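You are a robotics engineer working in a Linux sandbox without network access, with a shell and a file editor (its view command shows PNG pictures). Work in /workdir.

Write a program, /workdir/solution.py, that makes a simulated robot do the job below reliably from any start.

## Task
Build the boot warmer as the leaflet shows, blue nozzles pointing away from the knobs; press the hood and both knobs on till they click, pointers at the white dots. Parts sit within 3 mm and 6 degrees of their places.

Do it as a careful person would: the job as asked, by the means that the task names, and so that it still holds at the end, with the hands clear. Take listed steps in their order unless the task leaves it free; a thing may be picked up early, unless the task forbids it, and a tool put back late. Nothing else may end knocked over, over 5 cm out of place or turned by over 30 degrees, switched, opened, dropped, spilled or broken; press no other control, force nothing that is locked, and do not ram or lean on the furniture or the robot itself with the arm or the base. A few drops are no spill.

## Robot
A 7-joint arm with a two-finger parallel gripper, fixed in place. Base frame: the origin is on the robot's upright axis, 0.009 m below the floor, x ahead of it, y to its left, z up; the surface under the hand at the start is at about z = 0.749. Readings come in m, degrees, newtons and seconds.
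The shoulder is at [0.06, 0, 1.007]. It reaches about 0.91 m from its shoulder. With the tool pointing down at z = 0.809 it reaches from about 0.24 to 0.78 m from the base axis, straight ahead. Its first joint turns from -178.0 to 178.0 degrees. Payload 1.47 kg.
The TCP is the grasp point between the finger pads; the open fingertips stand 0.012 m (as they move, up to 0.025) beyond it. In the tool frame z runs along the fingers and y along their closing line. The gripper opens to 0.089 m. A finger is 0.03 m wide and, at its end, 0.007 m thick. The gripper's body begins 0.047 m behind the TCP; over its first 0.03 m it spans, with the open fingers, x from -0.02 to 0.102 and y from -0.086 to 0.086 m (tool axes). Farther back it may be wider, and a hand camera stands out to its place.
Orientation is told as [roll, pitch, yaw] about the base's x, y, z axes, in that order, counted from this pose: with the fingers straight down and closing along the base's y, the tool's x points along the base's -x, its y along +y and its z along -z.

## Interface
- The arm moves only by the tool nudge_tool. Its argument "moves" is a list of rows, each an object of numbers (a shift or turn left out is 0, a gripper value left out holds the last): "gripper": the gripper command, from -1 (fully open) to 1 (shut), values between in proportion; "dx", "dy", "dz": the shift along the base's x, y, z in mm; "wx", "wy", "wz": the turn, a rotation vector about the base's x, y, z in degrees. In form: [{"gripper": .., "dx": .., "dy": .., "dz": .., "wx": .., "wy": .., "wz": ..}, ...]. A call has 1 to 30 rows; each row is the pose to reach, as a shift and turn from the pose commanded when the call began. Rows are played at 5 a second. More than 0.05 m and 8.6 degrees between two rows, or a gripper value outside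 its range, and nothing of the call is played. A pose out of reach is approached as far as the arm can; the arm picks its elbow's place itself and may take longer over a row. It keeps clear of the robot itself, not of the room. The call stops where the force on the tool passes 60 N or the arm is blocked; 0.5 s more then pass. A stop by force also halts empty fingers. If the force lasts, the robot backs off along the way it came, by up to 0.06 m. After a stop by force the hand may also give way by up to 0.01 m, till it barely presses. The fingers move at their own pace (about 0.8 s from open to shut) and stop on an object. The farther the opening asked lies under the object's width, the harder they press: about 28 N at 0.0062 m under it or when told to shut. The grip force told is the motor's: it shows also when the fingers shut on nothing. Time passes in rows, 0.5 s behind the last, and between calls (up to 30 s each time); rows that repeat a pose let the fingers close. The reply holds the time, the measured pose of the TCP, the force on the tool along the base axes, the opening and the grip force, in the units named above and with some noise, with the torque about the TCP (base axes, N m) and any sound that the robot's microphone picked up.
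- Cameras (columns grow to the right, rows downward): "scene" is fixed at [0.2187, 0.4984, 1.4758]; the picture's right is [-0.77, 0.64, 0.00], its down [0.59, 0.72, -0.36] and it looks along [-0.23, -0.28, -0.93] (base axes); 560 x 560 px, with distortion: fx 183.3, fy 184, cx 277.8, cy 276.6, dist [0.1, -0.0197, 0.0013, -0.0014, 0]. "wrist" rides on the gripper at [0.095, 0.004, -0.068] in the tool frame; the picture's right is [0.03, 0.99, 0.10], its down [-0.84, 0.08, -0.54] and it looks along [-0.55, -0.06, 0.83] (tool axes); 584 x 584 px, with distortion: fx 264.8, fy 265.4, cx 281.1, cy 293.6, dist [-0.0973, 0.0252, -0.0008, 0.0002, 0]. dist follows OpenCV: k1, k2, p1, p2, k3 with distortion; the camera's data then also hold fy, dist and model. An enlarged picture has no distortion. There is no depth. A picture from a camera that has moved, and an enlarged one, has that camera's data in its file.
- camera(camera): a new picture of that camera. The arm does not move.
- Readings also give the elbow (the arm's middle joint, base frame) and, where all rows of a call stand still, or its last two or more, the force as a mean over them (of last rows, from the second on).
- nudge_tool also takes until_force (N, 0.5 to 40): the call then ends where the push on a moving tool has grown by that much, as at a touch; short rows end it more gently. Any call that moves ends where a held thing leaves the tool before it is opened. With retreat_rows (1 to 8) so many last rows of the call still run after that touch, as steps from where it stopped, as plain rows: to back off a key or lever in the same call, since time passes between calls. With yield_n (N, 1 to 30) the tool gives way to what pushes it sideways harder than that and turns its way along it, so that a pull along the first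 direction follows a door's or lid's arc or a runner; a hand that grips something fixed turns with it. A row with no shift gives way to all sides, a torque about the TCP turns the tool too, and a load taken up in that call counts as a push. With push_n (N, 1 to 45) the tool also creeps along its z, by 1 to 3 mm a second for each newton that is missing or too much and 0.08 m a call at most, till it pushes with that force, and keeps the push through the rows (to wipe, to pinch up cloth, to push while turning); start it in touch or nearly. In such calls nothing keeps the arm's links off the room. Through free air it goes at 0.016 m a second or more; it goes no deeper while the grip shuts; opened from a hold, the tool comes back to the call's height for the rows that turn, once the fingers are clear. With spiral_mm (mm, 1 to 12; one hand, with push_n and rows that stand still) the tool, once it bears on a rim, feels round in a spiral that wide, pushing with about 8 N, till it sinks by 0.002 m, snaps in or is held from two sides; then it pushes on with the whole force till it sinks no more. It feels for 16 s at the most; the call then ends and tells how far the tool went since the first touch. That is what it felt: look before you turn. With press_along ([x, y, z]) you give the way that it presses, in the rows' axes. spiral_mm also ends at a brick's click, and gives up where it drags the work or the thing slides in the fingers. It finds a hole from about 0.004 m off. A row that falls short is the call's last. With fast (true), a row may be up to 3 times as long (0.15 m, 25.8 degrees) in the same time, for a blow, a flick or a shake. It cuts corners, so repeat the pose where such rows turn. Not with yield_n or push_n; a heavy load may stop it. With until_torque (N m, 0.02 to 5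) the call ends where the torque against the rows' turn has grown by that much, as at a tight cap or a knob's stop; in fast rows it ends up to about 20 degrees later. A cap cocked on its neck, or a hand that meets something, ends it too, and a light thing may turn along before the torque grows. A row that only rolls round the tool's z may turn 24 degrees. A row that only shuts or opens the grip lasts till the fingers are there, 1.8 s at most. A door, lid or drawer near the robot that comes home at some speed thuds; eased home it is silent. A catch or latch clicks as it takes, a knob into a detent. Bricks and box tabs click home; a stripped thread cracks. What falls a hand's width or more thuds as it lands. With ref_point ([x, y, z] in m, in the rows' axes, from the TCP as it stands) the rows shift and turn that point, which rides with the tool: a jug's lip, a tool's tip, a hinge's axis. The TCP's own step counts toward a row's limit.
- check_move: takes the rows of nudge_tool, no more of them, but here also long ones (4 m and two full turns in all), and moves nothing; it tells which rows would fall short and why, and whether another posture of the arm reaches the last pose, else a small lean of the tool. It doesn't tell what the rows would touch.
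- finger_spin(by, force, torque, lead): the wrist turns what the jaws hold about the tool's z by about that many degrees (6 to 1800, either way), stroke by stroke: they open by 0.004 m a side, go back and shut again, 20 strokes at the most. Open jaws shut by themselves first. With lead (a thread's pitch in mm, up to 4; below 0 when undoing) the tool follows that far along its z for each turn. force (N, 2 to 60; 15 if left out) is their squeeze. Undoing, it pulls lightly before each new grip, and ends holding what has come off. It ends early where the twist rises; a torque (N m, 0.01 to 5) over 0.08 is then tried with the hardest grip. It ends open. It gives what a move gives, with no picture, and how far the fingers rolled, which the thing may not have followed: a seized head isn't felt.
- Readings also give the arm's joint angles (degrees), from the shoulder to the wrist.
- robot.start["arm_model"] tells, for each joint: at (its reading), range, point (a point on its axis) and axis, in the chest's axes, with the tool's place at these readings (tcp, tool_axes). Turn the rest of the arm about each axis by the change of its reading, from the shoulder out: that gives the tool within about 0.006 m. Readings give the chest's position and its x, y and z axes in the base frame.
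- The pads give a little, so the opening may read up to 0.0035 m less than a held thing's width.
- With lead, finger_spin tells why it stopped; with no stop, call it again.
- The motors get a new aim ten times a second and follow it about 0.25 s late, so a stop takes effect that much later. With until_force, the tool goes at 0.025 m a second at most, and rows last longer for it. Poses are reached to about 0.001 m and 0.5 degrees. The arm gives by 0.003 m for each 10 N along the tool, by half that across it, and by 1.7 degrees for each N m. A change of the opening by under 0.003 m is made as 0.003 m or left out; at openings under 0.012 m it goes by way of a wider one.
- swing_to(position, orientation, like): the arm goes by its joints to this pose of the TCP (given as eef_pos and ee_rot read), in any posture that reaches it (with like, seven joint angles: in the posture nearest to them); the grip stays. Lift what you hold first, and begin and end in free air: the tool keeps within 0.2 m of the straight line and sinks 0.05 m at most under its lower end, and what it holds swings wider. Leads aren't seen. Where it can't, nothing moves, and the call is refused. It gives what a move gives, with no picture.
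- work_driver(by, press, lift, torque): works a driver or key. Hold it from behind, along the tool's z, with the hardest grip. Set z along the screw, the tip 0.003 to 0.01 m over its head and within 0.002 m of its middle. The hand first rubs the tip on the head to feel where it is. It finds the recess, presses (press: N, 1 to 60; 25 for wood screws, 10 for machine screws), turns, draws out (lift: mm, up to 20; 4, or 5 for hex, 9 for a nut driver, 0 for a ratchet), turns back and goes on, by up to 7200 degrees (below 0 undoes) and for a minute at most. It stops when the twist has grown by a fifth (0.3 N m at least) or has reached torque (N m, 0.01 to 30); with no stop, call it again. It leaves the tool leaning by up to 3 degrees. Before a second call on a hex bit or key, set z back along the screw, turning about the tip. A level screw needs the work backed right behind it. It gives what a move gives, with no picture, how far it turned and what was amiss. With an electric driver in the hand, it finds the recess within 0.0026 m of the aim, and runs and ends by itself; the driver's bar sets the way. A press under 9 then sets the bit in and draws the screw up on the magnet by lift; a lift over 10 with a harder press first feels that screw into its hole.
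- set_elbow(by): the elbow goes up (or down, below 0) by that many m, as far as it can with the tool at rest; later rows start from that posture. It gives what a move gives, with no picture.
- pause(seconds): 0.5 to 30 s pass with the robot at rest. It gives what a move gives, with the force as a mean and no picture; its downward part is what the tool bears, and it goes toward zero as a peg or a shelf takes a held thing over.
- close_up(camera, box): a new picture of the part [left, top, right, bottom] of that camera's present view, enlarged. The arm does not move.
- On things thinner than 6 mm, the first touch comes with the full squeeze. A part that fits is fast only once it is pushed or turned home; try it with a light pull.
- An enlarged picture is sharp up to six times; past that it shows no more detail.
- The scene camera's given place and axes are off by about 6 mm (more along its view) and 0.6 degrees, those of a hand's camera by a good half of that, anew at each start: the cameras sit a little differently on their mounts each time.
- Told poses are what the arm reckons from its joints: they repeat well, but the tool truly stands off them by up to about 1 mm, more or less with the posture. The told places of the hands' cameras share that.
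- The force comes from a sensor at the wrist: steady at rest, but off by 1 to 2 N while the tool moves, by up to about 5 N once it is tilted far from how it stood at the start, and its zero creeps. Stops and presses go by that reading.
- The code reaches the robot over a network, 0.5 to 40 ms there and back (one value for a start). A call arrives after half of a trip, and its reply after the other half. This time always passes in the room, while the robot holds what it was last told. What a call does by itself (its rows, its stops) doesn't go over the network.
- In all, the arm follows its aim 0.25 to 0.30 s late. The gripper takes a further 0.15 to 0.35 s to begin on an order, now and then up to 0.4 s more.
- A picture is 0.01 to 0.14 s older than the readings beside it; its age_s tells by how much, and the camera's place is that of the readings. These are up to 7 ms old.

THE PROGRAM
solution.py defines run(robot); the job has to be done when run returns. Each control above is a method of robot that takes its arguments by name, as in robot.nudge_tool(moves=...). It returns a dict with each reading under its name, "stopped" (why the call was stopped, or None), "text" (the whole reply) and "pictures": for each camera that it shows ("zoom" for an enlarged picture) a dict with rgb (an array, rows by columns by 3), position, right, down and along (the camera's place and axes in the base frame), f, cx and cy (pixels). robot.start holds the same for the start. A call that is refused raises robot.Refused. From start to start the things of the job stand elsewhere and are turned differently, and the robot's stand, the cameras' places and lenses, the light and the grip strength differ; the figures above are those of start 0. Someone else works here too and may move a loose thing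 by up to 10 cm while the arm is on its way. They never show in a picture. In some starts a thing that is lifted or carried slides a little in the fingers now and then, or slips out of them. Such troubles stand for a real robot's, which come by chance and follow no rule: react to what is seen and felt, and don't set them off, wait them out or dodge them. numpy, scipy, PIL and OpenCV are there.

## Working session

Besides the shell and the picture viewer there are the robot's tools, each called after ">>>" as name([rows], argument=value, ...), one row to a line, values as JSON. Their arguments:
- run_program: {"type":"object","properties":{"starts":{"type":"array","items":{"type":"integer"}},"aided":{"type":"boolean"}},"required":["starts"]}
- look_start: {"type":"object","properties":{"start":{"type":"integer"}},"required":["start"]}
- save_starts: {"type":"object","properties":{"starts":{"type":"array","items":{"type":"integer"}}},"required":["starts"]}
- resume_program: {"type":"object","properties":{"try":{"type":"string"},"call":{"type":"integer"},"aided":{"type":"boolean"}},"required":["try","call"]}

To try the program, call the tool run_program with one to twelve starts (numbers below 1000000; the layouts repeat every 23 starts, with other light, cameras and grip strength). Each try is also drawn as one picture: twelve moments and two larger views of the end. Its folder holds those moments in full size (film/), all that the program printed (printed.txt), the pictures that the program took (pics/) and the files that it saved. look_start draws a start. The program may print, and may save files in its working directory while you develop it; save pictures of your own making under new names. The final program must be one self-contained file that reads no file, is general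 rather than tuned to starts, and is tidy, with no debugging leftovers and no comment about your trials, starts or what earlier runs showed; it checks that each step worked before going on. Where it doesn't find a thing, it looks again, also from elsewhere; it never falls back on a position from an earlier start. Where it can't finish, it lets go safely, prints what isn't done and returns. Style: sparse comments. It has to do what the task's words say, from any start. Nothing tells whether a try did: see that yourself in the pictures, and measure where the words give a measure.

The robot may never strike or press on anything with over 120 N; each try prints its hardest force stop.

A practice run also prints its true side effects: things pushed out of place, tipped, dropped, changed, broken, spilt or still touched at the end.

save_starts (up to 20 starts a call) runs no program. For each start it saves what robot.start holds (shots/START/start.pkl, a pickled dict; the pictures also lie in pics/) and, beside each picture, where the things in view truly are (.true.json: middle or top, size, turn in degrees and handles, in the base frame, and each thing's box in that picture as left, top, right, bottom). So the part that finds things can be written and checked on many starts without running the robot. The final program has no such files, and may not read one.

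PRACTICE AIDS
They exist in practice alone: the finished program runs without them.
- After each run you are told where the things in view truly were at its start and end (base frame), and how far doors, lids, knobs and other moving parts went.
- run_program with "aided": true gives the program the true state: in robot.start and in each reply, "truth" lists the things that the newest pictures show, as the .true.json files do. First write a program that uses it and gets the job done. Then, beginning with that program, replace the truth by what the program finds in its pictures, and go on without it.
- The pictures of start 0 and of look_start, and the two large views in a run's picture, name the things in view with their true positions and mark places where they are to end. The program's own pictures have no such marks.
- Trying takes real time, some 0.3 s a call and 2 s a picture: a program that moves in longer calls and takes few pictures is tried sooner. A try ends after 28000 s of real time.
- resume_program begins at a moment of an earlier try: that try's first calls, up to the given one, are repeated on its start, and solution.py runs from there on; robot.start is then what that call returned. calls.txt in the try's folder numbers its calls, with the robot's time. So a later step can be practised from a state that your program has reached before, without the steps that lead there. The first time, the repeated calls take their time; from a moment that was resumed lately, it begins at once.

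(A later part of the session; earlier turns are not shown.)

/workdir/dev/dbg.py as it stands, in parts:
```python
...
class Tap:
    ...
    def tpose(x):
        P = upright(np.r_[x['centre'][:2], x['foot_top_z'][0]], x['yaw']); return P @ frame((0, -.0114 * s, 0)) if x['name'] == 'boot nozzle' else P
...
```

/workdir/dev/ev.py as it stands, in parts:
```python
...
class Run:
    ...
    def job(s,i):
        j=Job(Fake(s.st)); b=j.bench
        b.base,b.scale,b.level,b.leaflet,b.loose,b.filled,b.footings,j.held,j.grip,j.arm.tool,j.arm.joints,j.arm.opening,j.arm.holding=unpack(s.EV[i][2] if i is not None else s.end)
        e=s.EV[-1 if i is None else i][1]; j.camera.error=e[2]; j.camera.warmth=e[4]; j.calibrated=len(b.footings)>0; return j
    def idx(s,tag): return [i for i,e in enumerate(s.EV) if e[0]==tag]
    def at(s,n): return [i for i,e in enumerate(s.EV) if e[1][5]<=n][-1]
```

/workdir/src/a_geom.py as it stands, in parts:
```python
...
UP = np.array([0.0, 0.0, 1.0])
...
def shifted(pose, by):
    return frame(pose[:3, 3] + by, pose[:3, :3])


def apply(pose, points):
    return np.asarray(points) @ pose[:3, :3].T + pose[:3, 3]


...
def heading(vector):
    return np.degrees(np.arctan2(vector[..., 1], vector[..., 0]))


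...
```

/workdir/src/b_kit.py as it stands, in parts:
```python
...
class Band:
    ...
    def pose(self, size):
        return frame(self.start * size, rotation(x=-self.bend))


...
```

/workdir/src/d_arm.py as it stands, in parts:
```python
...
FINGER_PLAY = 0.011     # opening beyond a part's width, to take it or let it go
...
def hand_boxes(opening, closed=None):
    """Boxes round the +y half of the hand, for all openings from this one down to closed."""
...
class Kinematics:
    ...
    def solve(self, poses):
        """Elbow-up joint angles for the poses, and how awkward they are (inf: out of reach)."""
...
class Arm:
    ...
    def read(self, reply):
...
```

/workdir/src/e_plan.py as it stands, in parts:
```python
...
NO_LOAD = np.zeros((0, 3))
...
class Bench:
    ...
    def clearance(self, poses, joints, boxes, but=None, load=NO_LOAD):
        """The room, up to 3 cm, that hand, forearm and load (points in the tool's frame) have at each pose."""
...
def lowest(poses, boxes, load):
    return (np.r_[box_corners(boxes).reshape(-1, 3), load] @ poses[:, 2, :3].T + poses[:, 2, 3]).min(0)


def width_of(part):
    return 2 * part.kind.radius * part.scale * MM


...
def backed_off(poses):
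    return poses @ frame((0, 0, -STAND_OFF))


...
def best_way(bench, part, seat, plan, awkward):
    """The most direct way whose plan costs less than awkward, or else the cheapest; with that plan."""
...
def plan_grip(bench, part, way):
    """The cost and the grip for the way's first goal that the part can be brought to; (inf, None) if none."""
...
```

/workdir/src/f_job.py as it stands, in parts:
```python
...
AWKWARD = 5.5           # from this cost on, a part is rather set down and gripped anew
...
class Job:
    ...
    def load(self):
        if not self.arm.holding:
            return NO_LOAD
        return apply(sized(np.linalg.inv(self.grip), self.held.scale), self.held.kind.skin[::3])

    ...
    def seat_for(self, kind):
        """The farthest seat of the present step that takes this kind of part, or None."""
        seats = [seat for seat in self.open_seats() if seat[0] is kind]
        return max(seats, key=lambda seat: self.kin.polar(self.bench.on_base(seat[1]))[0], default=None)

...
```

```bash
cd /workdir; cat src/c_vision.py
```

```text
# ---------------------------------------------------------------- seeing

# How far a fit may shift (mm) and turn (degrees) a part.
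STANDING = (3, 3, 0.3, 0.2, 0.2, 10)
FREE = (3, 3, 3, 8, 8, 8)


def camera_pose(picture):
    axes = np.c_[picture['right'], picture['down'], picture['along']]
    return frame(picture['position'], Rotation.from_matrix(axes).as_matrix())


def sized(pose, scale):
    """Maps a shape's millimetres into the world."""
    return pose @ np.diag([scale * MM] * 3 + [1])


class Lens:
    def __init__(self, picture):
        self.focal = np.array([picture['f'], picture.get('fy', picture['f'])])
        self.centre = np.array([picture['cx'], picture['cy']])
        self.dist = picture.get('dist')
        self.size = np.array(picture['rgb'].shape[1::-1])

    def project(self, local):
        flat = np.clip(local[..., :2] / np.maximum(local[..., 2:], 1e-3), -8, 8)
        if self.dist is not None:
            k1, k2, p1, p2, k3 = self.dist
            r2 = np.minimum((flat ** 2).sum(-1, keepdims=True), 3.5)
            flat = flat * (1 + r2 * (k1 + r2 * (k2 + r2 * k3)) + 2 * (flat @ (p2, p1))[..., None]) + r2 * (p2, p1)
        return flat * self.focal + self.centre


class View:
    """A picture, with the camera's place corrected by its mounting error."""

    def __init__(self, picture, error=np.eye(4), hand=(), warmth=0.7):
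        self.lens = Lens(picture)
        self.told = camera_pose(picture)
        self.image = cv2.GaussianBlur(picture['rgb'].astype(np.float32), (0, 0), 0.7) + 14
        self.tone = np.log(self.image)
        self.hand = hand        # corners of the boxes that block the view
        self.warmth = warmth    # red over blue of the table top
        self.cache = {}
        self.correct(error)

    def correct(self, error):
        self.pose = self.told @ error
        self.inverse = np.linalg.inv(self.pose)
        self.eye = self.pose[:3, 3]
        self.clear = np.zeros(self.tone.shape[:2], np.uint8)
        self.clear[3:-3, 3:-3] = 1
        for corners in self.hand:
            self.cover(corners)

    def project(self, points):
        return self.lens.project(apply(self.inverse, points))

    def pixel(self, points):
        """The size of a pixel at these points."""
        return np.maximum(apply(self.inverse, points)[..., 2], 0.02) / self.lens.focal[0]

    def at(self, image, pixels):
        index = np.clip(pixels + 0.5, 0, self.lens.size - 1).astype(int)
        return image[index[..., 1], index[..., 0]]

    def sees(self, points):
        return self.at(self.clear, self.project(points)) > 0

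    def on_level(self, pixels, z):
        """The points at height z that these pixels show."""
        (fx, fy), (cx, cy) = self.lens.focal, self.lens.centre
        flat = cv2.undistortPoints(np.array(pixels, float)[:, None], np.array([[fx, 0, cx], [0, fy, cy], [0, 0, 1]]), self.lens.dist)
        rays = np.c_[flat[:, 0], np.ones(len(flat))] @ self.pose[:3, :3].T
        return self.eye + rays * (z - self.eye[2]) / np.minimum(rays[:, 2:], -1e-3)

    def shows(self, colour, points):
        """Which of the points show this colour, and which show at all."""
        if colour not in self.cache:
            red, blue = self.tone[..., 0] - self.tone[..., 1], self.tone[..., 2] - self.tone[..., 1]
            grey = (red - blue < 0.8 * self.warmth) & (red - blue > -0.45) & (abs(red + blue) < 0.4)
            self.cache.update({
                'blue or black': (blue - red > 0.4) | (self.image.max(2) < 40),
                'green': (red < -0.15) & (blue < -0.15),
                'red': (red > 0.3) & (red + blue > 0.15),
                'orange': (red > 0.22) & (blue < -0.25) & (red - blue > max(0.7, self.warmth)),
                'grey': grey,
                'grey or yellow': grey | ((abs(red) < 0.35) & (blue < -0.3 - red))})
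        pixels = self.project(points)
        seen = self.at(self.clear, pixels) > 0
        return self.at(self.cache[colour], pixels) & seen, seen

    def cover(self, points):
        """Marks what lies behind the hull of these points as hidden."""
        local = apply(self.inverse, points)
        if (local[:, 2] > 0.005).all():
            cv2.fillConvexPoly(self.clear, cv2.convexHull(self.lens.project(local).astype(np.int32)), 0)

    def grain(self, blur):
        """Direction of the edges, as vectors of the doubled angle that saturate with contrast."""
        blur = round(max(blur, 0.5) * 2) / 2
        if blur not in self.cache:
            tone = cv2.GaussianBlur(self.tone, (0, 0), 0.3 + blur / 4)
            gx, gy = (cv2.Sobel(tone, -1, *d, scale=1 / 8) for d in ((1, 0), (0, 1)))
            tensor = np.dstack([(gx * gx - gy * gy).sum(2), 2 * (gx * gy).sum(2), (gx * gx + gy * gy).sum(2)])
            tensor = cv2.GaussianBlur(tensor / np.sqrt(tensor[..., 2:] + 1e-3), (0, 0), blur)
            self.cache[blur] = tensor[..., :2] / (tensor[..., 2:] + 0.1 / (1 + blur))
        return self.cache[blur]

    def trace(self, shape, model):
        """A shape's visible edge points, with their pixels, their normals and the length of edge that each stands for."""
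        points, tangents = shape.outline(apply(np.linalg.inv(model), self.eye))
        pixels = self.project(apply(model, points))
        along = self.project(apply(model, points + 0.1 * tangents)) - pixels
        return points, pixels, unit(along)[:, ::-1] * (1, -1), np.linalg.norm(along, axis=1)

    def edges_near(self, pixels, normals, reach):
        """For each pixel, how far along its normal the best edge lies, and how clear it is."""
        steps = np.arange(-np.ceil(reach.max()) - 1, np.ceil(reach.max()) + 1.1, 0.5)
        probe = (pixels[:, None] + steps[:, None] * normals[:, None]).astype(np.float32)
        aside = (normals[:, None, ::-1] * (1, -1)).astype(np.float32)
        left, right = (cv2.remap(self.image, probe + d, None, cv2.INTER_CUBIC, borderMode=cv2.BORDER_REPLICATE)
                       for d in (aside, -aside))
        level = (left + right) / 2
        change = level[:, 2:] - level[:, :-2]
        across = np.linalg.norm(change, axis=2)
        lengthwise = np.linalg.norm(left - right, axis=2)[:, 2:-2] / 2
        low, mid, high = across[:, :-2], across[:, 1:-1], across[:, 2:]
        contrast = np.linalg.norm(change[:, 1:-1] / level[:, 2:-2], axis=2)
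        clarity = contrast ** 2 / (contrast ** 2 + 0.04 ** 2) * ((mid >= low) & (mid > high) & (lengthwise < 0.6 * mid))
        where = steps[2:-2] + 0.25 * (high - low) / np.maximum(2 * mid - low - high, 1e-6)
        clarity *= abs(steps[2:-2]) <= np.ceil(reach[:, None])
        best = (clarity * contrast ** 0.3 * np.exp(-(steps[2:-2] / reach[:, None]) ** 2)).argmax(1)
        rows = np.arange(len(pixels))
        return np.clip(where[rows, best], -2 * reach, 2 * reach), clarity[rows, best] * self.at(self.clear, pixels)


def scan(view, shape, model, shifts, slack, angle=0.1):
    """How well the outline matches at each shift of the model, give or take slack; one outline serves for this angle of view."""
    scores = np.zeros(len(shifts))
    tile = angle * np.linalg.norm(model[:3, 3] + shifts.mean(0) - view.eye)
    _, tiles = np.unique(np.round(shifts / tile) @ (1, 1e3, 1e6), return_inverse=True)
    field = view.grain(0.7 * slack / view.pixel(model[:3, 3] + shifts.mean(0))) * view.clear[..., None]
    for t in range(tiles.max() + 1):
        group = np.flatnonzero(tiles == t)
        points, _, normals, _ = view.trace(shape, shifted(model, shifts[group].mean(0)))
        some = slice(None, None, len(points) // 70 + 1)
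        nx, ny = normals[some].T
        found = view.at(field, view.project(apply(model, points[some]) + shifts[group, None]))
        scores[group] = (found[..., 0] @ (nx * nx - ny * ny) + found[..., 1] @ (2 * nx * ny)) / max(len(nx), 1)
    return scores


def align(shape, views, models, spread, reach):
    """Fits parameters x, expected to be 0 +- spread, so that the shape at models(x) lies on each view's edges."""
    spread = np.array(spread, float)
    x = np.zeros(len(spread))
    for reach in [reach] + [max(reach * 0.6 ** i, 1.5) for i in range(int(np.log(max(reach, 2)) * 2) + 1)]:
        matches = []
        for view, model in zip(views, models(x)):
            points, pixels, normals, lengths = view.trace(shape, model)
            depth = view.pixel(apply(model, points))
            depth /= depth.mean()
            where, clarity = view.edges_near(pixels, normals, reach / depth)
            share = np.minimum(lengths * depth / np.percentile(lengths * depth, 70), 1)
            matches.append((view, points, pixels + where[:, None] * normals, normals * depth[:, None], clarity * share))
        clarity = np.concatenate([match[4] for match in matches])

        def misses(x):
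            return np.concatenate([((view.project(apply(model, points)) - edge) * normals).sum(1)
                                   for (view, points, edge, normals, _), model in zip(matches, models(x))])

        miss = misses(x)
        slope = np.array([misses(x + step) - miss for step in np.eye(len(x)) * 1e-3]).T * 1e3
        step = np.zeros(len(x))
        for soft in (1, 0.6, 0.4, 0.33):
            weight = clarity / (1 + ((miss + slope @ step) / (soft * reach)) ** 2) / (4 + reach)
            step = -np.linalg.solve(slope.T @ (slope * weight[:, None]) + np.diag(spread ** -2),
                                    slope.T @ (weight * miss) + x / spread ** 2)
        x += step
    return x


def support(view, shape, model, slack=0.3 * MM):
    """The share of the unhidden outline that lies on edges, and the share that is unhidden."""
    points, pixels, normals, lengths = view.trace(shape, model)
    reach = np.maximum(1.0, slack / view.pixel(apply(model, points)))
    where, clarity = view.edges_near(pixels, normals, reach)
    seen = view.at(view.clear, pixels)
    return (clarity * (abs(where) < reach)) @ lengths / (seen @ lengths + 1e-9), seen.mean()


def agreement(views, shape, model, slack):
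    """How well the pictures bear the model out, from 0 to 1."""
    fit, seen = np.transpose([support(view, shape, model, slack) for view in views])
    return fit @ seen / (seen.sum() + 0.05)


def peaks(points, scores, apart, count):
    """Indices of the best points that keep their distance from better ones."""
    left, best = np.argsort(-scores), []
    while len(left) and len(best) < count:
        best.append(left[0])
        left = left[np.linalg.norm(points[left] - points[left[0]], axis=1) > apart]
    return best


def disc(radius, step):
    ticks = np.arange(-int(radius / step), int(radius / step) + 1) * step
    points = grid(ticks, ticks, [0])
    return points[np.linalg.norm(points, axis=1) <= radius * 1.001]


def slide(pose, x):
    """The pose shifted by x[:3] mm and turned by x[3] degrees about the vertical."""
    return frame(pose[:3, 3] + x[:3] * MM, rotation(z=x[3]) @ pose[:3, :3])


def fit_base(view, pose, scale, slack):
    """The base's pose and size from one picture, and how well it fits."""
    options = []
    shifts = disc(slack, slack / 3)
    for turn, size in itertools.product((-150 * slack, 0, 150 * slack), (1 - 3 * slack, 1, 1 + 3 * slack)):
        turned = pose @ upright((0, 0, 0), turn)
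        scores = scan(view, BASE, sized(turned, scale * size), shifts, slack / 3)
        options.append((scores.max(), shifted(turned, shifts[scores.argmax()]), scale * size))
    _, pose, scale = max(options, key=lambda option: option[0])
    x = align(BASE, [view], lambda x: [sized(slide(pose, x), scale * (1 + x[4] / 100))], (9, 9, 0.01, 4, 4),
              max(3, slack / 3 / view.pixel(pose[:3, 3])))
    pose, scale = slide(pose, x), scale * (1 + x[4] / 100)
    fit, seen = support(view, BASE, sized(pose, scale), 1.5 * MM)
    return pose, scale, fit * min(1, seen / 0.6)


def spot_base(view, level):
    """Looks for the base round each red spot; its rough pose and size, or None."""
    redness = view.tone[..., 0] - view.tone[..., 1:].max(2)
    contrast = redness - cv2.medianBlur(np.clip(redness * 100 + 100, 0, 255).astype(np.uint8), 31) / 100 + 1
    count, _, stats, centres = cv2.connectedComponentsWithStats(((contrast > 0.25) & (view.clear > 0)).astype(np.uint8))
    spots = view.on_level(centres, level + DECK * MM)
    deck = grid((-135, -70, 0, 80, 135), (-8, 12), [DECK])
    options = []
    for spot, area in zip(spots[1:], stats[1:, cv2.CC_STAT_AREA]):
        if not 8 * MM < np.sqrt(area) * view.pixel(spot) < 32 * MM or np.linalg.norm(spot[:2]) > 1.0:
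            continue
        for yaw, scale in itertools.product(range(0, 360, 4), (0.94, 1.0, 1.06)):
            pose = upright(spot, yaw) @ frame(-RED_DISC * scale * MM)
            if view.shows('grey', apply(sized(pose, scale), deck))[0].mean() >= 0.7:
                options.append((scan(view, BASE, sized(pose, scale), np.zeros((1, 3)), 7 * MM)[0], pose, scale))
    options.sort(key=lambda option: -option[0])
    fits = [fit_base(view, pose, scale, 8 * MM) for _, pose, scale in options[:3]]
    pose, scale, fit = max(fits, key=lambda f: f[2], default=(None, None, 0))
    return (pose, scale) if fit > 0.55 else None


def spot_leaflet(views, places):
    """The leaflet's sized pose, found by its dark panel and its rules, or None."""
    dark = on_leaflet(*grid((0.67, 0.8, 0.93), (0.05, 0.15)).T) * MM
    light = on_leaflet(*grid((0.3, 0.58, 0.635, 0.97), (0.06, 0.22)).T) * MM
    options = []
    for yaw in range(0, 360, 4):
        axes = rotation(z=yaw)
        near = places[unit(places[:, :2]) @ axes[:2, 1] > 0.3]
        for view in views:
            shade = view.at(view.tone[..., 1], view.project(near[:, None] + np.r_[dark, light] @ axes.T))
            good = near[np.sort(shade[:, 6:], 1)[:, 1] - np.sort(shade[:, :6], 1)[:, 3] > 0.45]
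            if len(good):
                scores = scan(view, LEAFLET, sized(frame(axes=axes), 1), good, 10 * MM)
                options.append((scores.max(), frame(good[scores.argmax()], axes)))
    fits = [fit_leaflet(views, pose) for _, pose in sorted(options, key=lambda option: -option[0])[:4]]
    fit, model = max(fits, key=lambda f: f[0], default=(0, None))
    return model if fit > 0.3 else None


def fit_leaflet(views, pose):
    def model(x):
        return sized(slide(pose, x), 1 + x[4] / 100)

    found = model(align(LEAFLET, views, lambda x: [model(x)] * len(views), (15, 15, 1, 4, 3), 8))
    return agreement(views, LEAFLET, found, 4 * MM), found


class Part:
    def __init__(self, kind, pose, scale):
        self.kind = kind
        self.pose = pose
        self.scale = scale
        self.handled = False
        self.restaged = False

    def points(self, local):
        return apply(sized(self.pose, self.scale), local)

    @property
    def skin(self):
        return self.points(self.kind.skin)

    @property
    def middle(self):
        return self.points(self.kind.middle)

    @property
    def tilt(self):
        return angle_between(self.pose[:3, 2], UP)

    def overlaps(self, other):
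        a, b = self.kind.shape, other.kind.shape
        gaps = np.linalg.norm(self.points(a.centres[3:-3, None]) - other.points(b.centres[3:-3]), axis=2)
        return (gaps < 0.7 * self.scale * MM * (a.radii[3:-3, None] + b.radii[3:-3])).any()

    def holds(self, points):
        """Which of the points lie well inside the part."""
        shape = self.kind.shape
        local = apply(np.linalg.inv(sized(self.pose, self.scale)), points)
        inside = np.linalg.norm(local - self.kind.middle, axis=1) < 60
        rays = local[inside, None] - shape.centres[2:-2]
        inside[inside] = ((abs((rays * shape.axes[2:-2]).sum(2)) < 1.5) & (np.linalg.norm(rays, axis=2) < shape.radii[2:-2] - 3)).any(1)
        return inside

    def error(self, goal):
        """How far the part stands beside and above the goal, and how far it is turned where that matters."""
        error = np.linalg.inv(goal) @ self.pose
        return np.linalg.norm(error[:2, 3]), error[2, 3], heading(error[:3, 0]) * self.kind.keyed

    def stands_on(self, goal):
        aside, rise, _ = self.error(goal)
        return aside < 0.006 and self.tilt < 25 and abs(rise) < self.kind.entry * self.scale * MM

    def fit(self, views, spread, slack, axes=np.eye(3)):
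        """Moves the part onto the pictures' edges; spread tells its freedom along and about these axes."""
        views = [view for view in views if view.sees(self.skin).mean() > 0.2]
        if views:
            pivot = frame(self.middle, axes)
            local = np.linalg.inv(pivot) @ self.pose
            reach = max(2.0, slack / np.mean([view.pixel(self.middle) for view in views]))
            x = align(self.kind.shape, views, lambda x: [sized(pivot @ offset(x) @ local, self.scale)] * len(views), spread, reach)
            self.pose = pivot @ offset(x) @ local

    def fit_turned(self, views, spread, slack):
        """Like fit, for a part whose pointer or mouth may be turned another way than thought."""
        start = self.pointer(views)[1] if self.kind in KNOBS else self.pose
        guesses = [Part(self.kind, start @ upright((0, 0, 0), spin), self.scale) for spin in spins_to_try(self.kind)]
        for guess in guesses:
            guess.fit(views, spread, slack)
        self.pose = max(guesses, key=lambda guess: guess.match(views, 0.5 * MM)).pose

    def slide_onto(self, views, poses, shifts):
        """Takes the best of these poses at the best of these shifts."""
        scores = np.array([sum(scan(view, self.kind.shape, sized(pose, self.scale), shifts, MM) for view in views) for pose in poses])
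        i, j = np.unravel_index(scores.argmax(), scores.shape)
        self.pose = shifted(poses[i], shifts[j])

    def flipped(self):
        return Part(self.kind, self.pose @ frame(self.kind.height * self.scale * MM * UP, rotation(y=180)), self.scale)

    def top_tones(self, views, radii):
        """The brightness on 90 spokes of the top at these radii, or None if no view faces the top."""
        probes = self.points(spokes(90)[:, None] * np.array(radii)[:, None] + (0, 0, self.kind.height))
        tones = [np.median(view.at(view.tone, view.project(probes))[..., 1:], (1, 2)) for view in views
                 if view.sees(probes).all() and angle_between(view.eye - self.middle, self.pose[:3, 2]) < 70]
        return np.mean(tones, 0) if tones else None

    def pointer(self, views):
        """How clearly a white line shows on a knob's top, and the pose with +y along that line."""
        white = self.top_tones(views, range(6, 12))
        if white is None:
            return 0.15, self.pose
        ridge = np.mean([np.roll(white - np.maximum(np.roll(white, 8), np.roll(white, -8)), i) for i in range(-2, 3)], 0)
        return ridge.max(), self.pose @ upright((0, 0, 0), 4 * ridge.argmax() - 90)

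    def vents(self, views):
        """How clearly the ring of dark holes shows on a cartridge's top, and the pose."""
        ring = self.top_tones(views, [5.9])
        return 0.4 if ring is None else np.ptp(np.percentile(ring, (20, 80))), self.pose

    def orient(self, views, spread):
        """Decides which end is the top, for parts whose ends look much alike, and where a pointer or a mouth points."""
        other = self.flipped()
        if self.kind in (*KNOBS, CARTRIDGE):
            mark = Part.pointer if self.kind in KNOBS else Part.vents
            self.pose = max(mark(self, views), mark(other, views), key=lambda found: found[0])[1]
            self.fit(views, spread, MM)
        elif self.kind in (HOOD, PIPE):
            other.fit(views, spread, 2 * MM)
            if other.match(views, 0.5 * MM) > self.match(views, 0.5 * MM):
                self.pose = other.pose
        elif self.kind is BOOT:
            self.fit_turned(views, spread, 1.5 * MM)
        elif self.kind is FILTER and self.tilt > 100:
            self.pose = other.pose

    def match(self, views, slack):
        return agreement(views, self.kind.shape, sized(self.pose, self.scale), slack)


def spins_to_try(kind):
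    return range(-12, 13, 3) if kind is BOOT else [0]


def resting(kind, axes, scale):
    """The pose of a part with these axes that lies on z = 0 with its middle over the origin."""
    return frame(-scale * MM * np.r_[(axes @ kind.middle)[:2], (kind.skin @ axes[2]).min()], axes)


def lying(kind):
    """The ways a part lies by itself on a level top."""
    tips = {BOOT: (0, -92, 92), GLOVE: (0, 96), PIPE: (0, 90, 180)}.get(kind, (0, 90))
    return [rotation(y=tip) for tip in tips] + [rotation(x=-61)] * (kind is BOOT)


def leaning(kind):
    """The ways it may lean on other things."""
    tips = range(15, 180 if kind.height > 50 else 91, 15)
    if kind is not BOOT:
        return [rotation(y=tip) for tip in tips]
    return [rotation(y=tip) @ rotation(z=roll) for tip in tips[1::2] for roll in range(0, 360, 30)]


def sightings(views, kind, scale, places, attitudes, count):
    """Likely poses of such a part resting on one of these places, each with its match."""
    def coloured(points):
        hits, seen = zip(*(view.shows(kind.colour, points) for view in views))
        return np.array(hits), np.array(seen)

    parts, scores = [], []
    spread, angle = (FREE, 0.25) if len(attitudes) > 1 else (STANDING, 0.1)
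    for attitude in attitudes:
        hits, seen = coloured(places + apply(sized(resting(kind, attitude, scale), scale), kind.middle))
        likely = places[hits.sum(0) > 0.55 * seen.sum(0)]
        for yaw in range(0, 360, 12 if kind is BOOT or abs(attitude[2, 2]) < 0.999 else 360):
            pose = resting(kind, rotation(z=yaw) @ attitude, scale)
            hits, seen = coloured(likely[:, None] + apply(sized(pose, scale), kind.core))
            good = (hits.sum((0, 2)) > 0.65 * seen.sum((0, 2))) & (hits.sum((0, 2)) > 8)
            seen, total = seen[:, good].mean(2), np.zeros(good.sum())
            for view, share in zip(views, seen):
                if share.any():
                    total[share > 0] += scan(view, kind.shape, sized(pose, scale), likely[good][share > 0], 3 * MM, angle)
            total /= seen.sum(0) + 0.7
            for i in peaks(likely[good], total, 0.02, count):
                parts.append(Part(kind, shifted(pose, likely[good][i]), scale))
                scores.append(total[i])
    ends = np.array([part.points(kind.core[[0, -1]]).ravel() for part in parts])
    parts = [parts[i] for i in peaks(ends, np.array(scores), 0.03, count)]
    for part in parts:
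        part.fit(views, spread, 4 * MM)
    return [(part.match(views, 1.2 * MM), part) for part in parts]


def choose(candidates, wanted, least):
    """The best matching parts that don't overlap, and the kinds still wanted after that."""
    chosen, wanted = [], list(wanted)
    for match, part in sorted(candidates, key=lambda candidate: -candidate[0]):
        if match > least and part.kind in wanted and not any(part.overlaps(other) for other in chosen):
            chosen.append(part)
            wanted.remove(part.kind)
    return chosen, wanted
```

```bash
cd /workdir; ls runs/027_start97; ls runs/027_start97/film; cat > /tmp/a.py <<'EOF'
exec(open('/workdir/dev/ev.py').read())
R=Run('027_start97')
i=R.at(599)
print(i,[ (k,e[0],e[1][5]) for k,e in enumerate(R.EV) if abs(k-i)<3])
j=R.job(i+1); b=j.bench
print(b.base[:3,3],heading(b.base[:3,0]),b.level,[ (p.kind.name,p.middle, heading(p.pose[:3,1])) for p in b.loose])
print('leaflet',b.leaflet[:3,3],heading(b.leaflet[:3,0]))
p=b.loose[0]
way,g=best_way(b,p,j.seat_for(p.kind),lambda way: plan_grip(b,p,way),AWKWARD)
print(way.final, plan_grip(b,p,way)[0])
T=p.pose@g
print(T, j.kin.solve(T), j.kin.solve(backed_off(T)))
boxes=hand_boxes(width_of(p)+FINGER_PLAY)
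goal=backed_off(T)
for dz in np.arange(0,0.25,0.02):
    P=shifted(goal,dz*UP); q,s=j.kin.solve(P); print(round(dz,2), s, b.clearance(P[None],q,boxes), lowest(P[None],boxes,NO_LOAD)-b.level)
EOF
python /tmp/a.py
```

```text
calls.txt
ev.pkl
film
film.png
pics
printed.txt
solution.py
00_0s.png
01_28s.png
02_97s.png
03_139s.png
04_226s.png
05_313s.png
06_478s.png
07_669s.png
08_828s.png
09_982s.png
10_1213s.png
11_1391s.png
94 [(92, 'views_from', 589), (93, 'views_from', 594), (94, 'views_from', 599), (95, 'views_from', 604), (96, 'views_from', 609)]
[0.56 0.13 0.75] -80.65985025260748 0.7499739507575837 [('boot nozzle', array([0.7 , 0.21, 0.79]), np.float64(153.8716124928322))]
leaflet [0.75 0.24 0.75] -86.68449302259468
True 6.152093333578288
[[-0.52  0.83 -0.19  0.7 ]
 [ 0.78  0.56  0.28  0.19]
 [ 0.34  0.   -0.94  0.78]
 [ 0.    0.    0.    1.  ]] (array([[  10.42,   61.95,    0.32,   52.09,   18.68,   74.92, -119.61]]), array([0.3])) (array([[   8.6 ,   62.92,    0.27,   41.16,   17.85,   84.95, -118.13]]), array([0.84]))
0.0 [0.84] [0.02] [0.06]
0.02 [inf] [0.02] [0.08]
0.04 [inf] [0.02] [0.1]
0.06 [inf] [0.01] [0.12]
0.08 [inf] [0.02] [0.14]
0.1 [inf] [0.02] [0.16]
0.12 [inf] [0.03] [0.18]
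0.14 [inf] [-0.01] [0.2]
0.16 [inf] [0.03] [0.22]
0.18 [inf] [-0.01] [0.24]
0.2 [inf] [0.03] [0.26]
0.22 [inf] [0.03] [0.28]
0.24 [inf] [0.03] [0.3]
```

View /workdir/runs/027_start97/film.png

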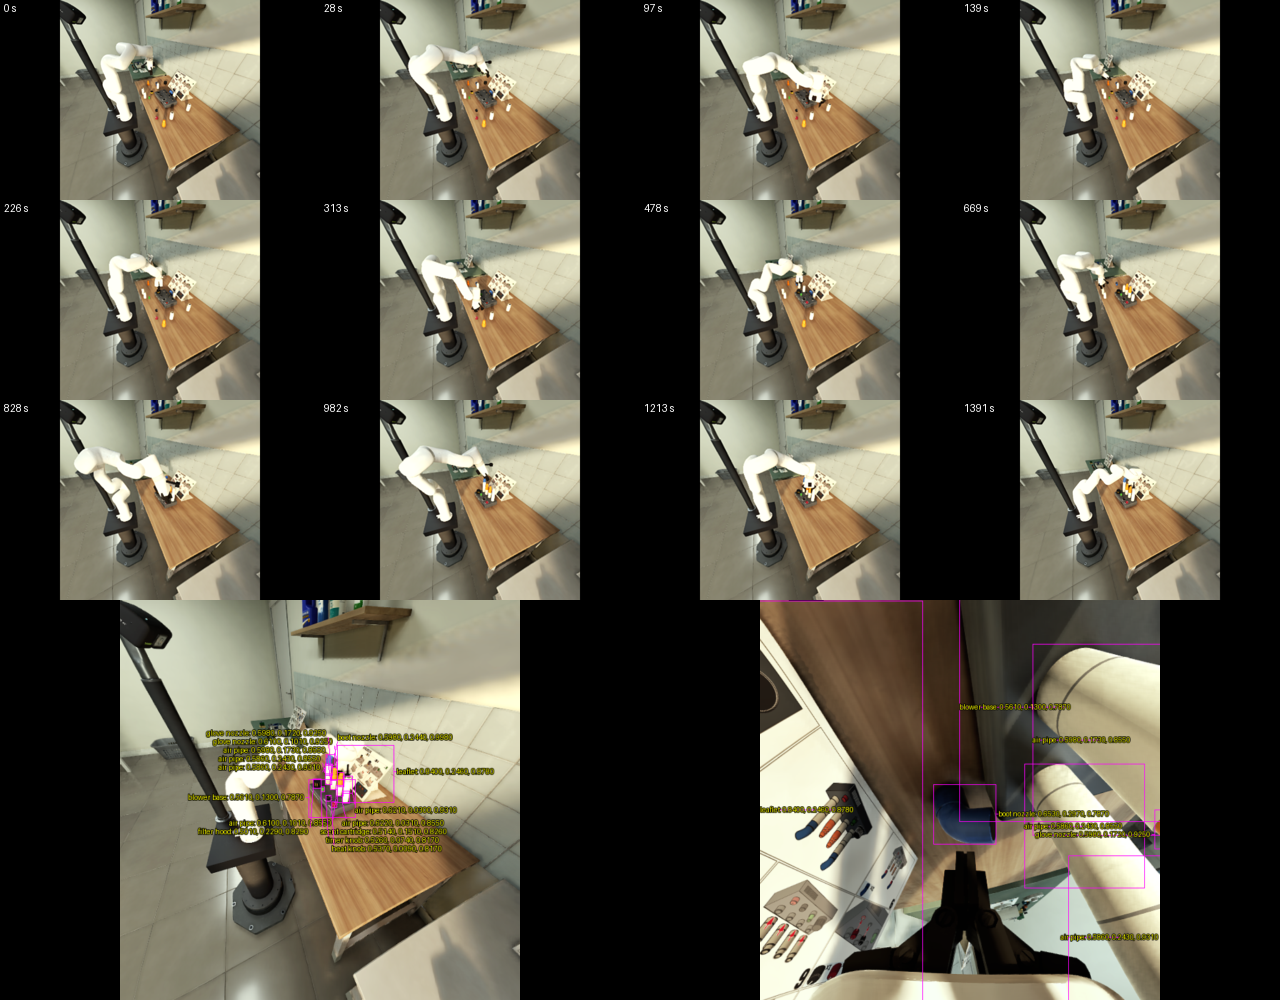

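```bash
cd /workdir; cat dev/off.py; cat dev/t_plan.py; echo ------; cat dev/t_fall.py; head -30 runs/027_start97/printed.txt | cut -c1-200; ls shots | tr '\n' ' '
```

```text
import sys,pickle,glob,time,json
for f in sorted(glob.glob('/workdir/src/[a-z]_*.py')): exec(compile(open(f).read(),f,'exec'))
np.set_printoptions(precision=2,suppress=True,linewidth=170)
KINDS=[k for k,_ in SEATS]; KN={k.name:k for k in KINDS}
def tpose(x,s):
    P=upright(np.r_[x['centre'][:2],x['foot_top_z'][0]],x['yaw'])
    return P@frame((0,-.0114*s,0)) if x['name']=='boot nozzle' else P
def load(n):
    T,st,mount,log=pickle.load(open(glob.glob(f'/workdir/runs/*_start{n}/data.pkl')[0],'rb'))
    V=[]
    for tag,p,q,op,_ in log:
        p=dict(p,rgb=cv2.imdecode(p['rgb'],1)); v=View(p,np.eye(4)); v.tag=tag; v.rgb=p['rgb']
        if tag=='wide':
            for c in box_corners(hand_boxes(op)[:6]): v.cover(apply(v.pose@np.linalg.inv(mount),c))
        V.append(v)
    return T,T[0]['size'][0]/.3,V,st
def draw(v,items,z=1):
    im=cv2.resize(np.clip(np.exp(v.tone)-14,0,255).astype(np.uint8),None,fx=z,fy=z); im[cv2.resize(v.clear,None,fx=z,fy=z)==0]//=2
    for sh,m in items:
        for u in v.trace(sh,m)[1]: cv2.circle(im,tuple(np.round((u+.5)*z-.5).astype(int)),0 if z==1 else 1,(0,255,255),-1)
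    return im[...,::-1]
def truecal(v,T,s):
    # per-view camera correction from the truth
    for reach in (10,6,4,2,2):
        M=[]
        for x in T:
            sh=KN[x['name']].shape if x['name'] in KN else BASE; m=sized(tpose(x,s),s); p,u,n,_=v.trace(sh,m); w,c=v.edges_near(u,n,reach); M.append((apply(m,p),u+w[:,None]*n,n,c))
        P,U,N,C=(np.concatenate(a) for a in zip(*M))
        f=lambda x:((v.lens.project(apply(np.linalg.inv(v.pose@offset(x)),P))-U)*N).sum(1)
        r=f(np.zeros(6)); J=np.array([f(e)-r for e in np.eye(6)*1e-3]).T*1e3; x=np.zeros(6)
        for i in range(5): w=C/(1+((r+J@x)/reach*2)**2); x=-np.linalg.solve(J.T@(J*w[:,None])+np.eye(6),J.T@(w*r))
        v.correct(np.linalg.inv(v.told)@v.pose@offset(x))
exec(open('/workdir/dev/off.py').read())
for n in map(int,sys.argv[1:]):
    st=pickle.load(open(f'/workdir/shots/{n}/start.pkl','rb')); T=json.load(open(f'/workdir/shots/{n}/pics/000_scene.true.json'))['things']
    kin=Kinematics(st); B=Bench(kin); s=B.scale=T[0]['size'][0]/.3; B.base=tpose(T[0],s)
    B.loose=[Part(KN[x['name']],tpose(x,s),s) for x in T[1:]]; o=[]; t0=time.time()
    if n<12:
        T2,_,V,_=load(n+46); W=V[:3]
        for v in W: truecal(v,T2,s)
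        P=B.places(.012,.4,1.05,70); P[:,2]=T2[0]['foot_top_z'][0]
        B.leaflet=spot_leaflet(W,P); o.append('L' if B.leaflet is not None else 'NOLEAF')
    for step in STEPS:
        for seat in step:
            k=seat[0]; c=[p for p in B.loose if p.kind is k]; goal=B.seat_pose(seat)
            if c:
                p=max(c,key=lambda p:kin.polar(p.middle)[0]); r=plan_move(B,p,[goal],k.sunk*s*MM)
                while r is None:
                    B.footings=[x['centre'] for x in T]
                    q=plan_move(B,p,stopovers(B,p,goal))
                    if q is None: break
                    o.append('[stage %.1f]'%q[0]); p.pose=q[2]; r=plan_move(B,p,[goal],k.sunk*s*MM)
                    if len(o)>22: break
                B.loose.remove(p)
                if r is None: o.append('%s NONE(r%.2f)'%(k.name[:5],kin.polar(p.middle)[0]))
                else:
                    g=r[1]; o.append('%s %.1f/%d'%(k.name.split()[k in (PIPE,FILTER,HOOD)][:2],r[0],round(np.degrees(np.arctan2(-g[2,0],-g[2,2]))))+('M' if abs(g[2,1])>.05 else ''))
            B.filled.append(seat)
    print(n,'s%.2f'%s,' '.join(o),'%.0fs'%(time.time()-t0),flush=True)
------
# planner test on randomly fallen parts
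exec(open('/workdir/dev/ev.py').read())
rng=np.random.default_rng(int(sys.argv[1])); N=int(sys.argv[2]); only=sys.argv[3:] 
R=Run('014_start46'); j0=R.job(R.idx('inspect')[0]); rel=np.linalg.inv(j0.bench.base)@j0.bench.leaflet
def short(k): return k.name.split()[k in (PIPE,FILTER,HOOD)][:2]
IMS=[]
for it in range(N):
    n=rng.integers(23)
    st=pickle.load(open(f'/workdir/shots/{n}/start.pkl','rb')); T=json.load(open(f'/workdir/shots/{n}/pics/000_scene.true.json'))['things']
    j=Job(Fake(st)); B=j.bench; s=B.scale=T[0]['size'][0]/.3; B.base=tpose(T[0],s); B.level=B.base[2,3]; B.leaflet=B.base@rel
    B.loose=[Part(KN[x['name']],tpose(x,s),s) for x in T[1:] if x['name'] in KN]; B.footings=[p.middle for p in B.loose]+list(B.on_base(grid((-150, 150), (-85, 85), [0])))
    while True:
        i=rng.integers(15); k=SEATS[i][0]
        if not only or short(k) in only: break
    for seat in SEATS[:i+1]:
        c=[p for p in B.loose if p.kind is seat[0]]
        if c: B.loose.remove(max(c,key=lambda p:j.kin.polar(p.middle)[0]))
    B.filled=SEATS[:i]
    att=(lying(k)[1:]+([rotation(y=180)] if k in (HOOD,CARTRIDGE,*KNOBS) else [])); a=att[rng.integers(len(att))]
    P=B.places(.01,.28,.78,60); P=P[Delaunay(np.array(B.footings)[:,:2]).find_simplex(P[:,:2])>=0]
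    mode=rng.integers(3)
    while True:
        q=P[rng.integers(len(P))] if mode<2 else B.on_base((rng.uniform(-140,140),rng.uniform(-75,75),DECK))
        yaw=rng.uniform(0,360) if mode!=1 else heading(B.base[:3,0])+90*rng.integers(4)+rng.normal()*3
        p=Part(k,shifted(resting(k,rotation(z=yaw)@a@rotation(z=0 if k is BOOT else rng.uniform(0,360)),s),q),s)
        def hit():
            l=apply(np.linalg.inv(sized(B.base,s)),p.skin)
            return ((abs(l[:,:2])<(150,85)).all(1)&(l[:,2]<55)).any() or any(((np.hypot(l[:,0]-x,l[:,1]-y)<r)&(l[:,2]<t)).any() for x,y,r,t in BOSSES) or any(cdist(p.skin,o.skin).min()<.002 for o in B.parts() if np.linalg.norm(o.middle-p.middle)<.12) or p.holds(B.obstacles()).any()
        if hit(): continue
        if mode==2: break
        u=unit(np.cross(p.pose[:3,2]+rng.normal(size=3)*.01,UP))*.002
        for _ in range(40):
            p.pose=shifted(p.pose,u)
            if hit(): p.pose=shifted(p.pose,-u); break
        else: continue
        break
    gap=cdist(p.skin[::5],B.obstacles()[::2]).min()
    B.footings+=list(B.on_base(grid((-420,420),(-80,150),[0])))
    B.loose.append(p); t0=time.time(); r,b=j.kin.polar(p.middle)
    o=['m%d'%mode+'L%d %s%d tilt%.0f r%.2f b%.0f ax%.0f gap%.0f:'%(n,short(k),i,p.tilt,r,b,wrap(heading(p.pose[:3,2])-b),gap*1e3)]
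    for stage in range(5):
        seat=j.seat_for(k); g=j.grip_for(p)
        if g is None:
            push=plan_shove(B,p); o.append('c%.0f'%push[0]); push=push[1] is not None and push[1:]
            if push:
                p.pose=shifted(p.pose,push[1]); o.append('push%.0f'%(np.linalg.norm(push[1])*1e3))
                if (abs(apply(np.linalg.inv(sized(B.base,s)),p.middle)[:2])>(150,85)).any() and p.middle[2]>B.level+.05: p.pose=shifted(p.pose,unit(push[1])*.05+(B.level-p.skin[:,2].min())*UP); o.append('off')
                continue
            G=np.array([g for _,g,_ in grips_on(p,-1)]).reshape(-1,4,4)
            o.append('NOGRIP opts %d picks %d spots %d'%(len(G),np.isfinite(B.rate(p.pose@G,working_boxes(p),p)).sum(),len(B.free_spots(p)))); break
        cp=B.rate((p.pose@g)[None],working_boxes(p),p)[0]; lean=angle_between(-(p.pose@g)[:3,2],UP)
        way,end=best_way(B,p,seat,lambda way: plan_end(B,p,g,way),AWKWARD-2)
        if way is None: o.append('NOEND'); break
        p.pose=end; p.restaged=True
        o.append('[%.0f/%.1f>%s%.0f/%.1f+%.0f]'%(lean,cp,'SEAT' if way.final else 'up' if p.tilt<9 else 'lie',angle_between(-(p.pose@g)[:3,2],UP),B.rate((p.pose@g)[None],working_boxes(p),p)[0],(p.skin[:,2].min()-(B.seat_pose(seat)[2,3] if way.final else B.level))*1e3))
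        if way.final: break
        p.pose=shifted(p.pose,(B.level-p.skin[:,2].min())*UP)
    else: o.append('LOOP')
    if 'NO' in o[-1] or 'LOOP' in o[-1]:
        im=np.zeros((240,330,3),np.uint8)
        for pts,col in ((B.obstacles(p),None),(p.skin,(0,0,255))):
            L=apply(np.linalg.inv(B.base),pts); L=L[np.argsort(L[:,2])]; ok=(abs(L[:,0])<.41)&(abs(L[:,1])<.29); L=L[ok]
            im[(120-L[:,1]*400).astype(int),(165+L[:,0]*400).astype(int)]=col or np.clip(90+L[:,2:]*1500,0,255)
        cv2.putText(im,' '.join(o[0].split()[:3]),(3,14),0,.5,(0,255,255),1); IMS.append(im); pickle.dump(IMS,open(f'/tmp/ims{sys.argv[1]}.pkl','wb'))
    print(*o,'%.0fs'%(time.time()-t0),flush=True)
  let_go #0 None [0s]
  adopt_base #36 True base [561.35 129.79 745.82] yaw -80.4 s 1.0265 err [-2.31 -3.36  0.28  0.04  0.07  0.4 ] n7 [0s]
  adopt_base #61 True base [560.39 129.16 749.72] yaw -80.5 s 1.0211 err [-2.8  -2.52 -2.49  0.05  0.13  0.41] n12 [0s]
  adopt_base #61 True base [560.42 129.15 749.97] yaw -80.5 s 1.0193 err [-2.69 -2.56 -2.3   0.05  0.1   0.39] n12 [0s]
  choose fi0.74 ho0.77 sc0.66 ti0.68 he0.61 pi0.64 pi0.64 pi0.65 pi0.60 pi0.62 gl0.69 gl0.70 bo0.66 miss ['air pipe', 'boot nozzle'] next air pi0.59
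  choose pi0.59 miss ['air pipe'] next 
  confirm #76 air pipe True at [ 516.99 -173.42  797.39] tilt 0 m0.65 [0s]
  choose  miss ['boot nozzle', 'boot nozzle'] next 
  confirm #76 boot nozzle False False [0s]
  choose bo0.60 miss ['boot nozzle'] next 
  confirm #94 boot nozzle True at [566.29 527.62 787.34] tilt 0 m0.93 [1s]
  locate_parts #94 loose 15 filled 0 [29s]
  next_part #94 == air filter r0.48 b41 tilt -0 t135 [2s]
  inspect #100 [-0.23  0.17  0.18  0.01  0.01 -0.02] m0.92 [0s]
  measure_grip #111 [ 0.07  0.37  1.09  0.06  0.42 -0.  ] m0.80 [1s]
  measure_seat #111 (-105, -42, 56.0) [-0.73 -0.15 -0.05 -0.    0.01 -0.03] m0.79 [0s]
  insert #113 True foot [-0.18  0.15 -0.12] click False q[ 36.  14.  -8. 121.   3.  46. 136.] [0s]
  measure_seated #116 air filter [0.11 0.33 0.  ] tilt 0.1 m0.90 [0s]
  next_part #116 == filter hood r0.85 b39 tilt -40 t166 [0s]
  inspect #122 [ 1.29  0.24  0.16 -0.   -0.   -0.01] m0.88 [0s]
  measure_grip #133 [ 0.27  0.31  0.34  0.06 -0.53  0.22] m0.84 [0s]
  measure_seat #133 (-105, -42, 56.0) [-0.52  0.51 -0.04 -0.    0.    0.1 ] m0.63 [0s]
  insert #136 True foot [0.11 0.17 1.6 ] click False q[ -32.   28.   48.  116.   24.   55. -117.] [0s]
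  measure_seated #139 filter hood [0.09 1.86 0.  ] tilt 0.4 m0.81 [0s]
    #164 t234 {} p[500.8 228.6 874.2] F[-1.   0.  39.5] o0.0 heard: snap
  press #165 F 39 sank 1.2 of 4.5 [0s]
  press_home #166 True click True [0s]
  measure_seated #167 filter hood [0.55 0.9  0.  ] tilt 0.1 m0.90 [0s]
  next_part #167 == scent cartridge r0.37 b34 tilt -0 t236 [2s]
  inspect #173 [-0.5   0.24  0.23 -0.12  0.15 -0.06] m0.90 [0s]
0 1 10 11 12 13 14 15 16 17 18 19 2 20 21 22 23 24 25 26 27 28 29 3 30 31 32 33 34 35 36 37 38 39 4 5 6 7 8 9 
```

```bash
cd /workdir; cat > /tmp/a.py <<'EOF'
exec(open('/workdir/dev/ev.py').read())
for n in range(40):
    T=json.load(open(f'/workdir/shots/{n}/pics/000_scene.true.json'))['things']
    s=T[0]['size'][0]/.3; B=tpose(T[0],s); o=[]
    for x in T[1:]:
        l=apply(np.linalg.inv(B),x['centre'])*1e3
        if x['name']=='leaflet': o.append('LEAF %s'%l[:2].round())
        elif l[1]>0 and abs(l[0])<230: o.append('%s %s'%(x['name'],l[:2].round()))
    print(n,n%23,len(T),*o)
EOF
python /tmp/a.py
```

```text
0 0 16 air pipe [ 36. 178.] boot nozzle [204. 144.] glove nozzle [-213.   42.]
1 1 16
2 2 16 air pipe [-223.  155.]
3 3 16 air pipe [-28. 178.] air pipe [-229.   14.] timer knob [213.   9.]
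4 4 16 boot nozzle [171. 170.]
5 5 16 air pipe [ 24. 130.] boot nozzle [-62. 135.]
6 6 16 air pipe [204.  79.] air pipe [-203.  166.] air pipe [-203.  262.] air pipe [-82. 163.] glove nozzle [ 51. 135.] air filter [141. 174.] scent cartridge [ 70. 250.] timer knob [-30. 281.] heat knob [-34. 166.]
7 7 16 air pipe [ 79. 211.] air pipe [ 16. 336.] air pipe [206. 217.] air pipe [162. 284.] glove nozzle [-102.  261.] scent cartridge [-214.   15.] filter hood [ 28. 157.]
8 8 16 air pipe [-197.   32.] glove nozzle [176. 180.]
9 9 16 air pipe [125. 151.] heat knob [195.  68.]
10 10 16
11 11 16 air pipe [  6. 142.]
12 12 16 air pipe [ 44. 128.] air pipe [-159.  110.] glove nozzle [196. 102.]
13 13 16 air filter [-44. 129.] scent cartridge [223. 191.] filter hood [ 44. 202.] heat knob [-175.  131.]
14 14 16 boot nozzle [196.  20.]
15 15 16 air pipe [-226.   49.] boot nozzle [210.  35.]
16 16 16 air pipe [ 41. 159.] scent cartridge [185.  44.]
17 17 16 glove nozzle [-205.   50.] scent cartridge [202.   4.]
18 18 16 glove nozzle [-126.  202.]
19 19 16 air pipe [-26. 166.] air pipe [-211.  146.]
20 20 16 air pipe [ 80. 139.] filter hood [-167.  247.]
21 21 16
22 22 16 air pipe [ 15. 156.] glove nozzle [211.  22.] filter hood [-124.  197.]
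23 0 16 air pipe [ 36. 178.] boot nozzle [204. 144.] glove nozzle [-213.   42.]
24 1 16
25 2 16 air pipe [-223.  155.]
26 3 16 air pipe [-28. 178.] air pipe [-229.   14.] timer knob [213.   9.]
27 4 16 boot nozzle [171. 170.]
28 5 16 air pipe [ 24. 130.] boot nozzle [-62. 135.]
29 6 16 air pipe [204.  79.] air pipe [-203.  166.] air pipe [-203.  262.] air pipe [-82. 163.] glove nozzle [ 51. 135.] air filter [141. 174.] scent cartridge [ 70. 250.] timer knob [-30. 281.] heat knob [-34. 166.]
30 7 16 air pipe [ 79. 211.] air pipe [ 16. 336.] air pipe [207. 216.] air pipe [162. 283.] glove nozzle [-102.  260.] scent cartridge [-214.   14.] filter hood [ 28. 157.]
31 8 16 air pipe [-197.   32.] glove nozzle [176. 180.]
32 9 16 air pipe [125. 151.] heat knob [195.  68.]
33 10 16
34 11 16 air pipe [  6. 142.]
35 12 16 air pipe [ 44. 128.] air pipe [-159.  110.] glove nozzle [196. 102.]
36 13 16 air filter [-44. 129.] scent cartridge [223. 191.] filter hood [ 44. 202.] heat knob [-175.  131.]
37 14 16 boot nozzle [196.  20.]
38 15 16 air pipe [-226.   49.] boot nozzle [210.  35.]
39 16 16 air pipe [ 41. 159.] scent cartridge [185.  44.]
```

```bash
cd /workdir; cat > dev/mk_lay.py <<'EOF'
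exec(open('/workdir/dev/ev.py').read())
out={}
for d in sorted(glob.glob('/workdir/runs/*/ev.pkl'))[::-1]:
    name=d.split('/')[-2]
    try:
        n=int(name.split('start')[1].split('_')[0])
        if n in out: continue
        R=Run(name); i=R.idx('inspect')[0]; st=R.EV[i][2]
        if len(st)==13 and len(st[4])==15 and st[3] is not None: out[n]=({k:v for k,v in R.st.items()},st)
    except Exception as e: print(name,repr(e)[:60])
pickle.dump(out,open('/workdir/dev/lay.pkl','wb')); print(sorted(out),sorted({n%23 for n in out}))
EOF
python dev/mk_lay.py; cat dev/ed.py
```

```text
021_start80 FileNotFoundError(2, 'No such file or directory')
018_start70 FileNotFoundError(2, 'No such file or directory')
[46, 49, 58, 59, 60, 61, 62, 63, 65, 67, 68, 70, 71, 73, 74, 75, 76, 77, 78, 79, 80, 81, 83, 84, 85, 86, 87, 88, 89, 90, 91, 92, 93, 94, 95, 96, 97, 98, 99, 100, 101, 102] [0, 1, 2, 3, 4, 5, 6, 7, 8, 9, 10, 11, 12, 13, 14, 15, 16, 17, 18, 19, 20, 21, 22]
def sub(f,a,b):
    s=open(f).read(); assert s.count(a)==1,(f,a,s.count(a)); open(f,'w').write(s.replace(a,b))
def between(f,a,b,new):
    s=open(f).read(); i=s.index(a); k=s.index(b,i); open(f,'w').write(s[:i]+new+s[k:])
G='src/a_geom.py'; K='src/b_kit.py'; V='src/c_vision.py'; E='src/e_plan.py'; F='src/f_job.py'; D='src/d_arm.py'
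```

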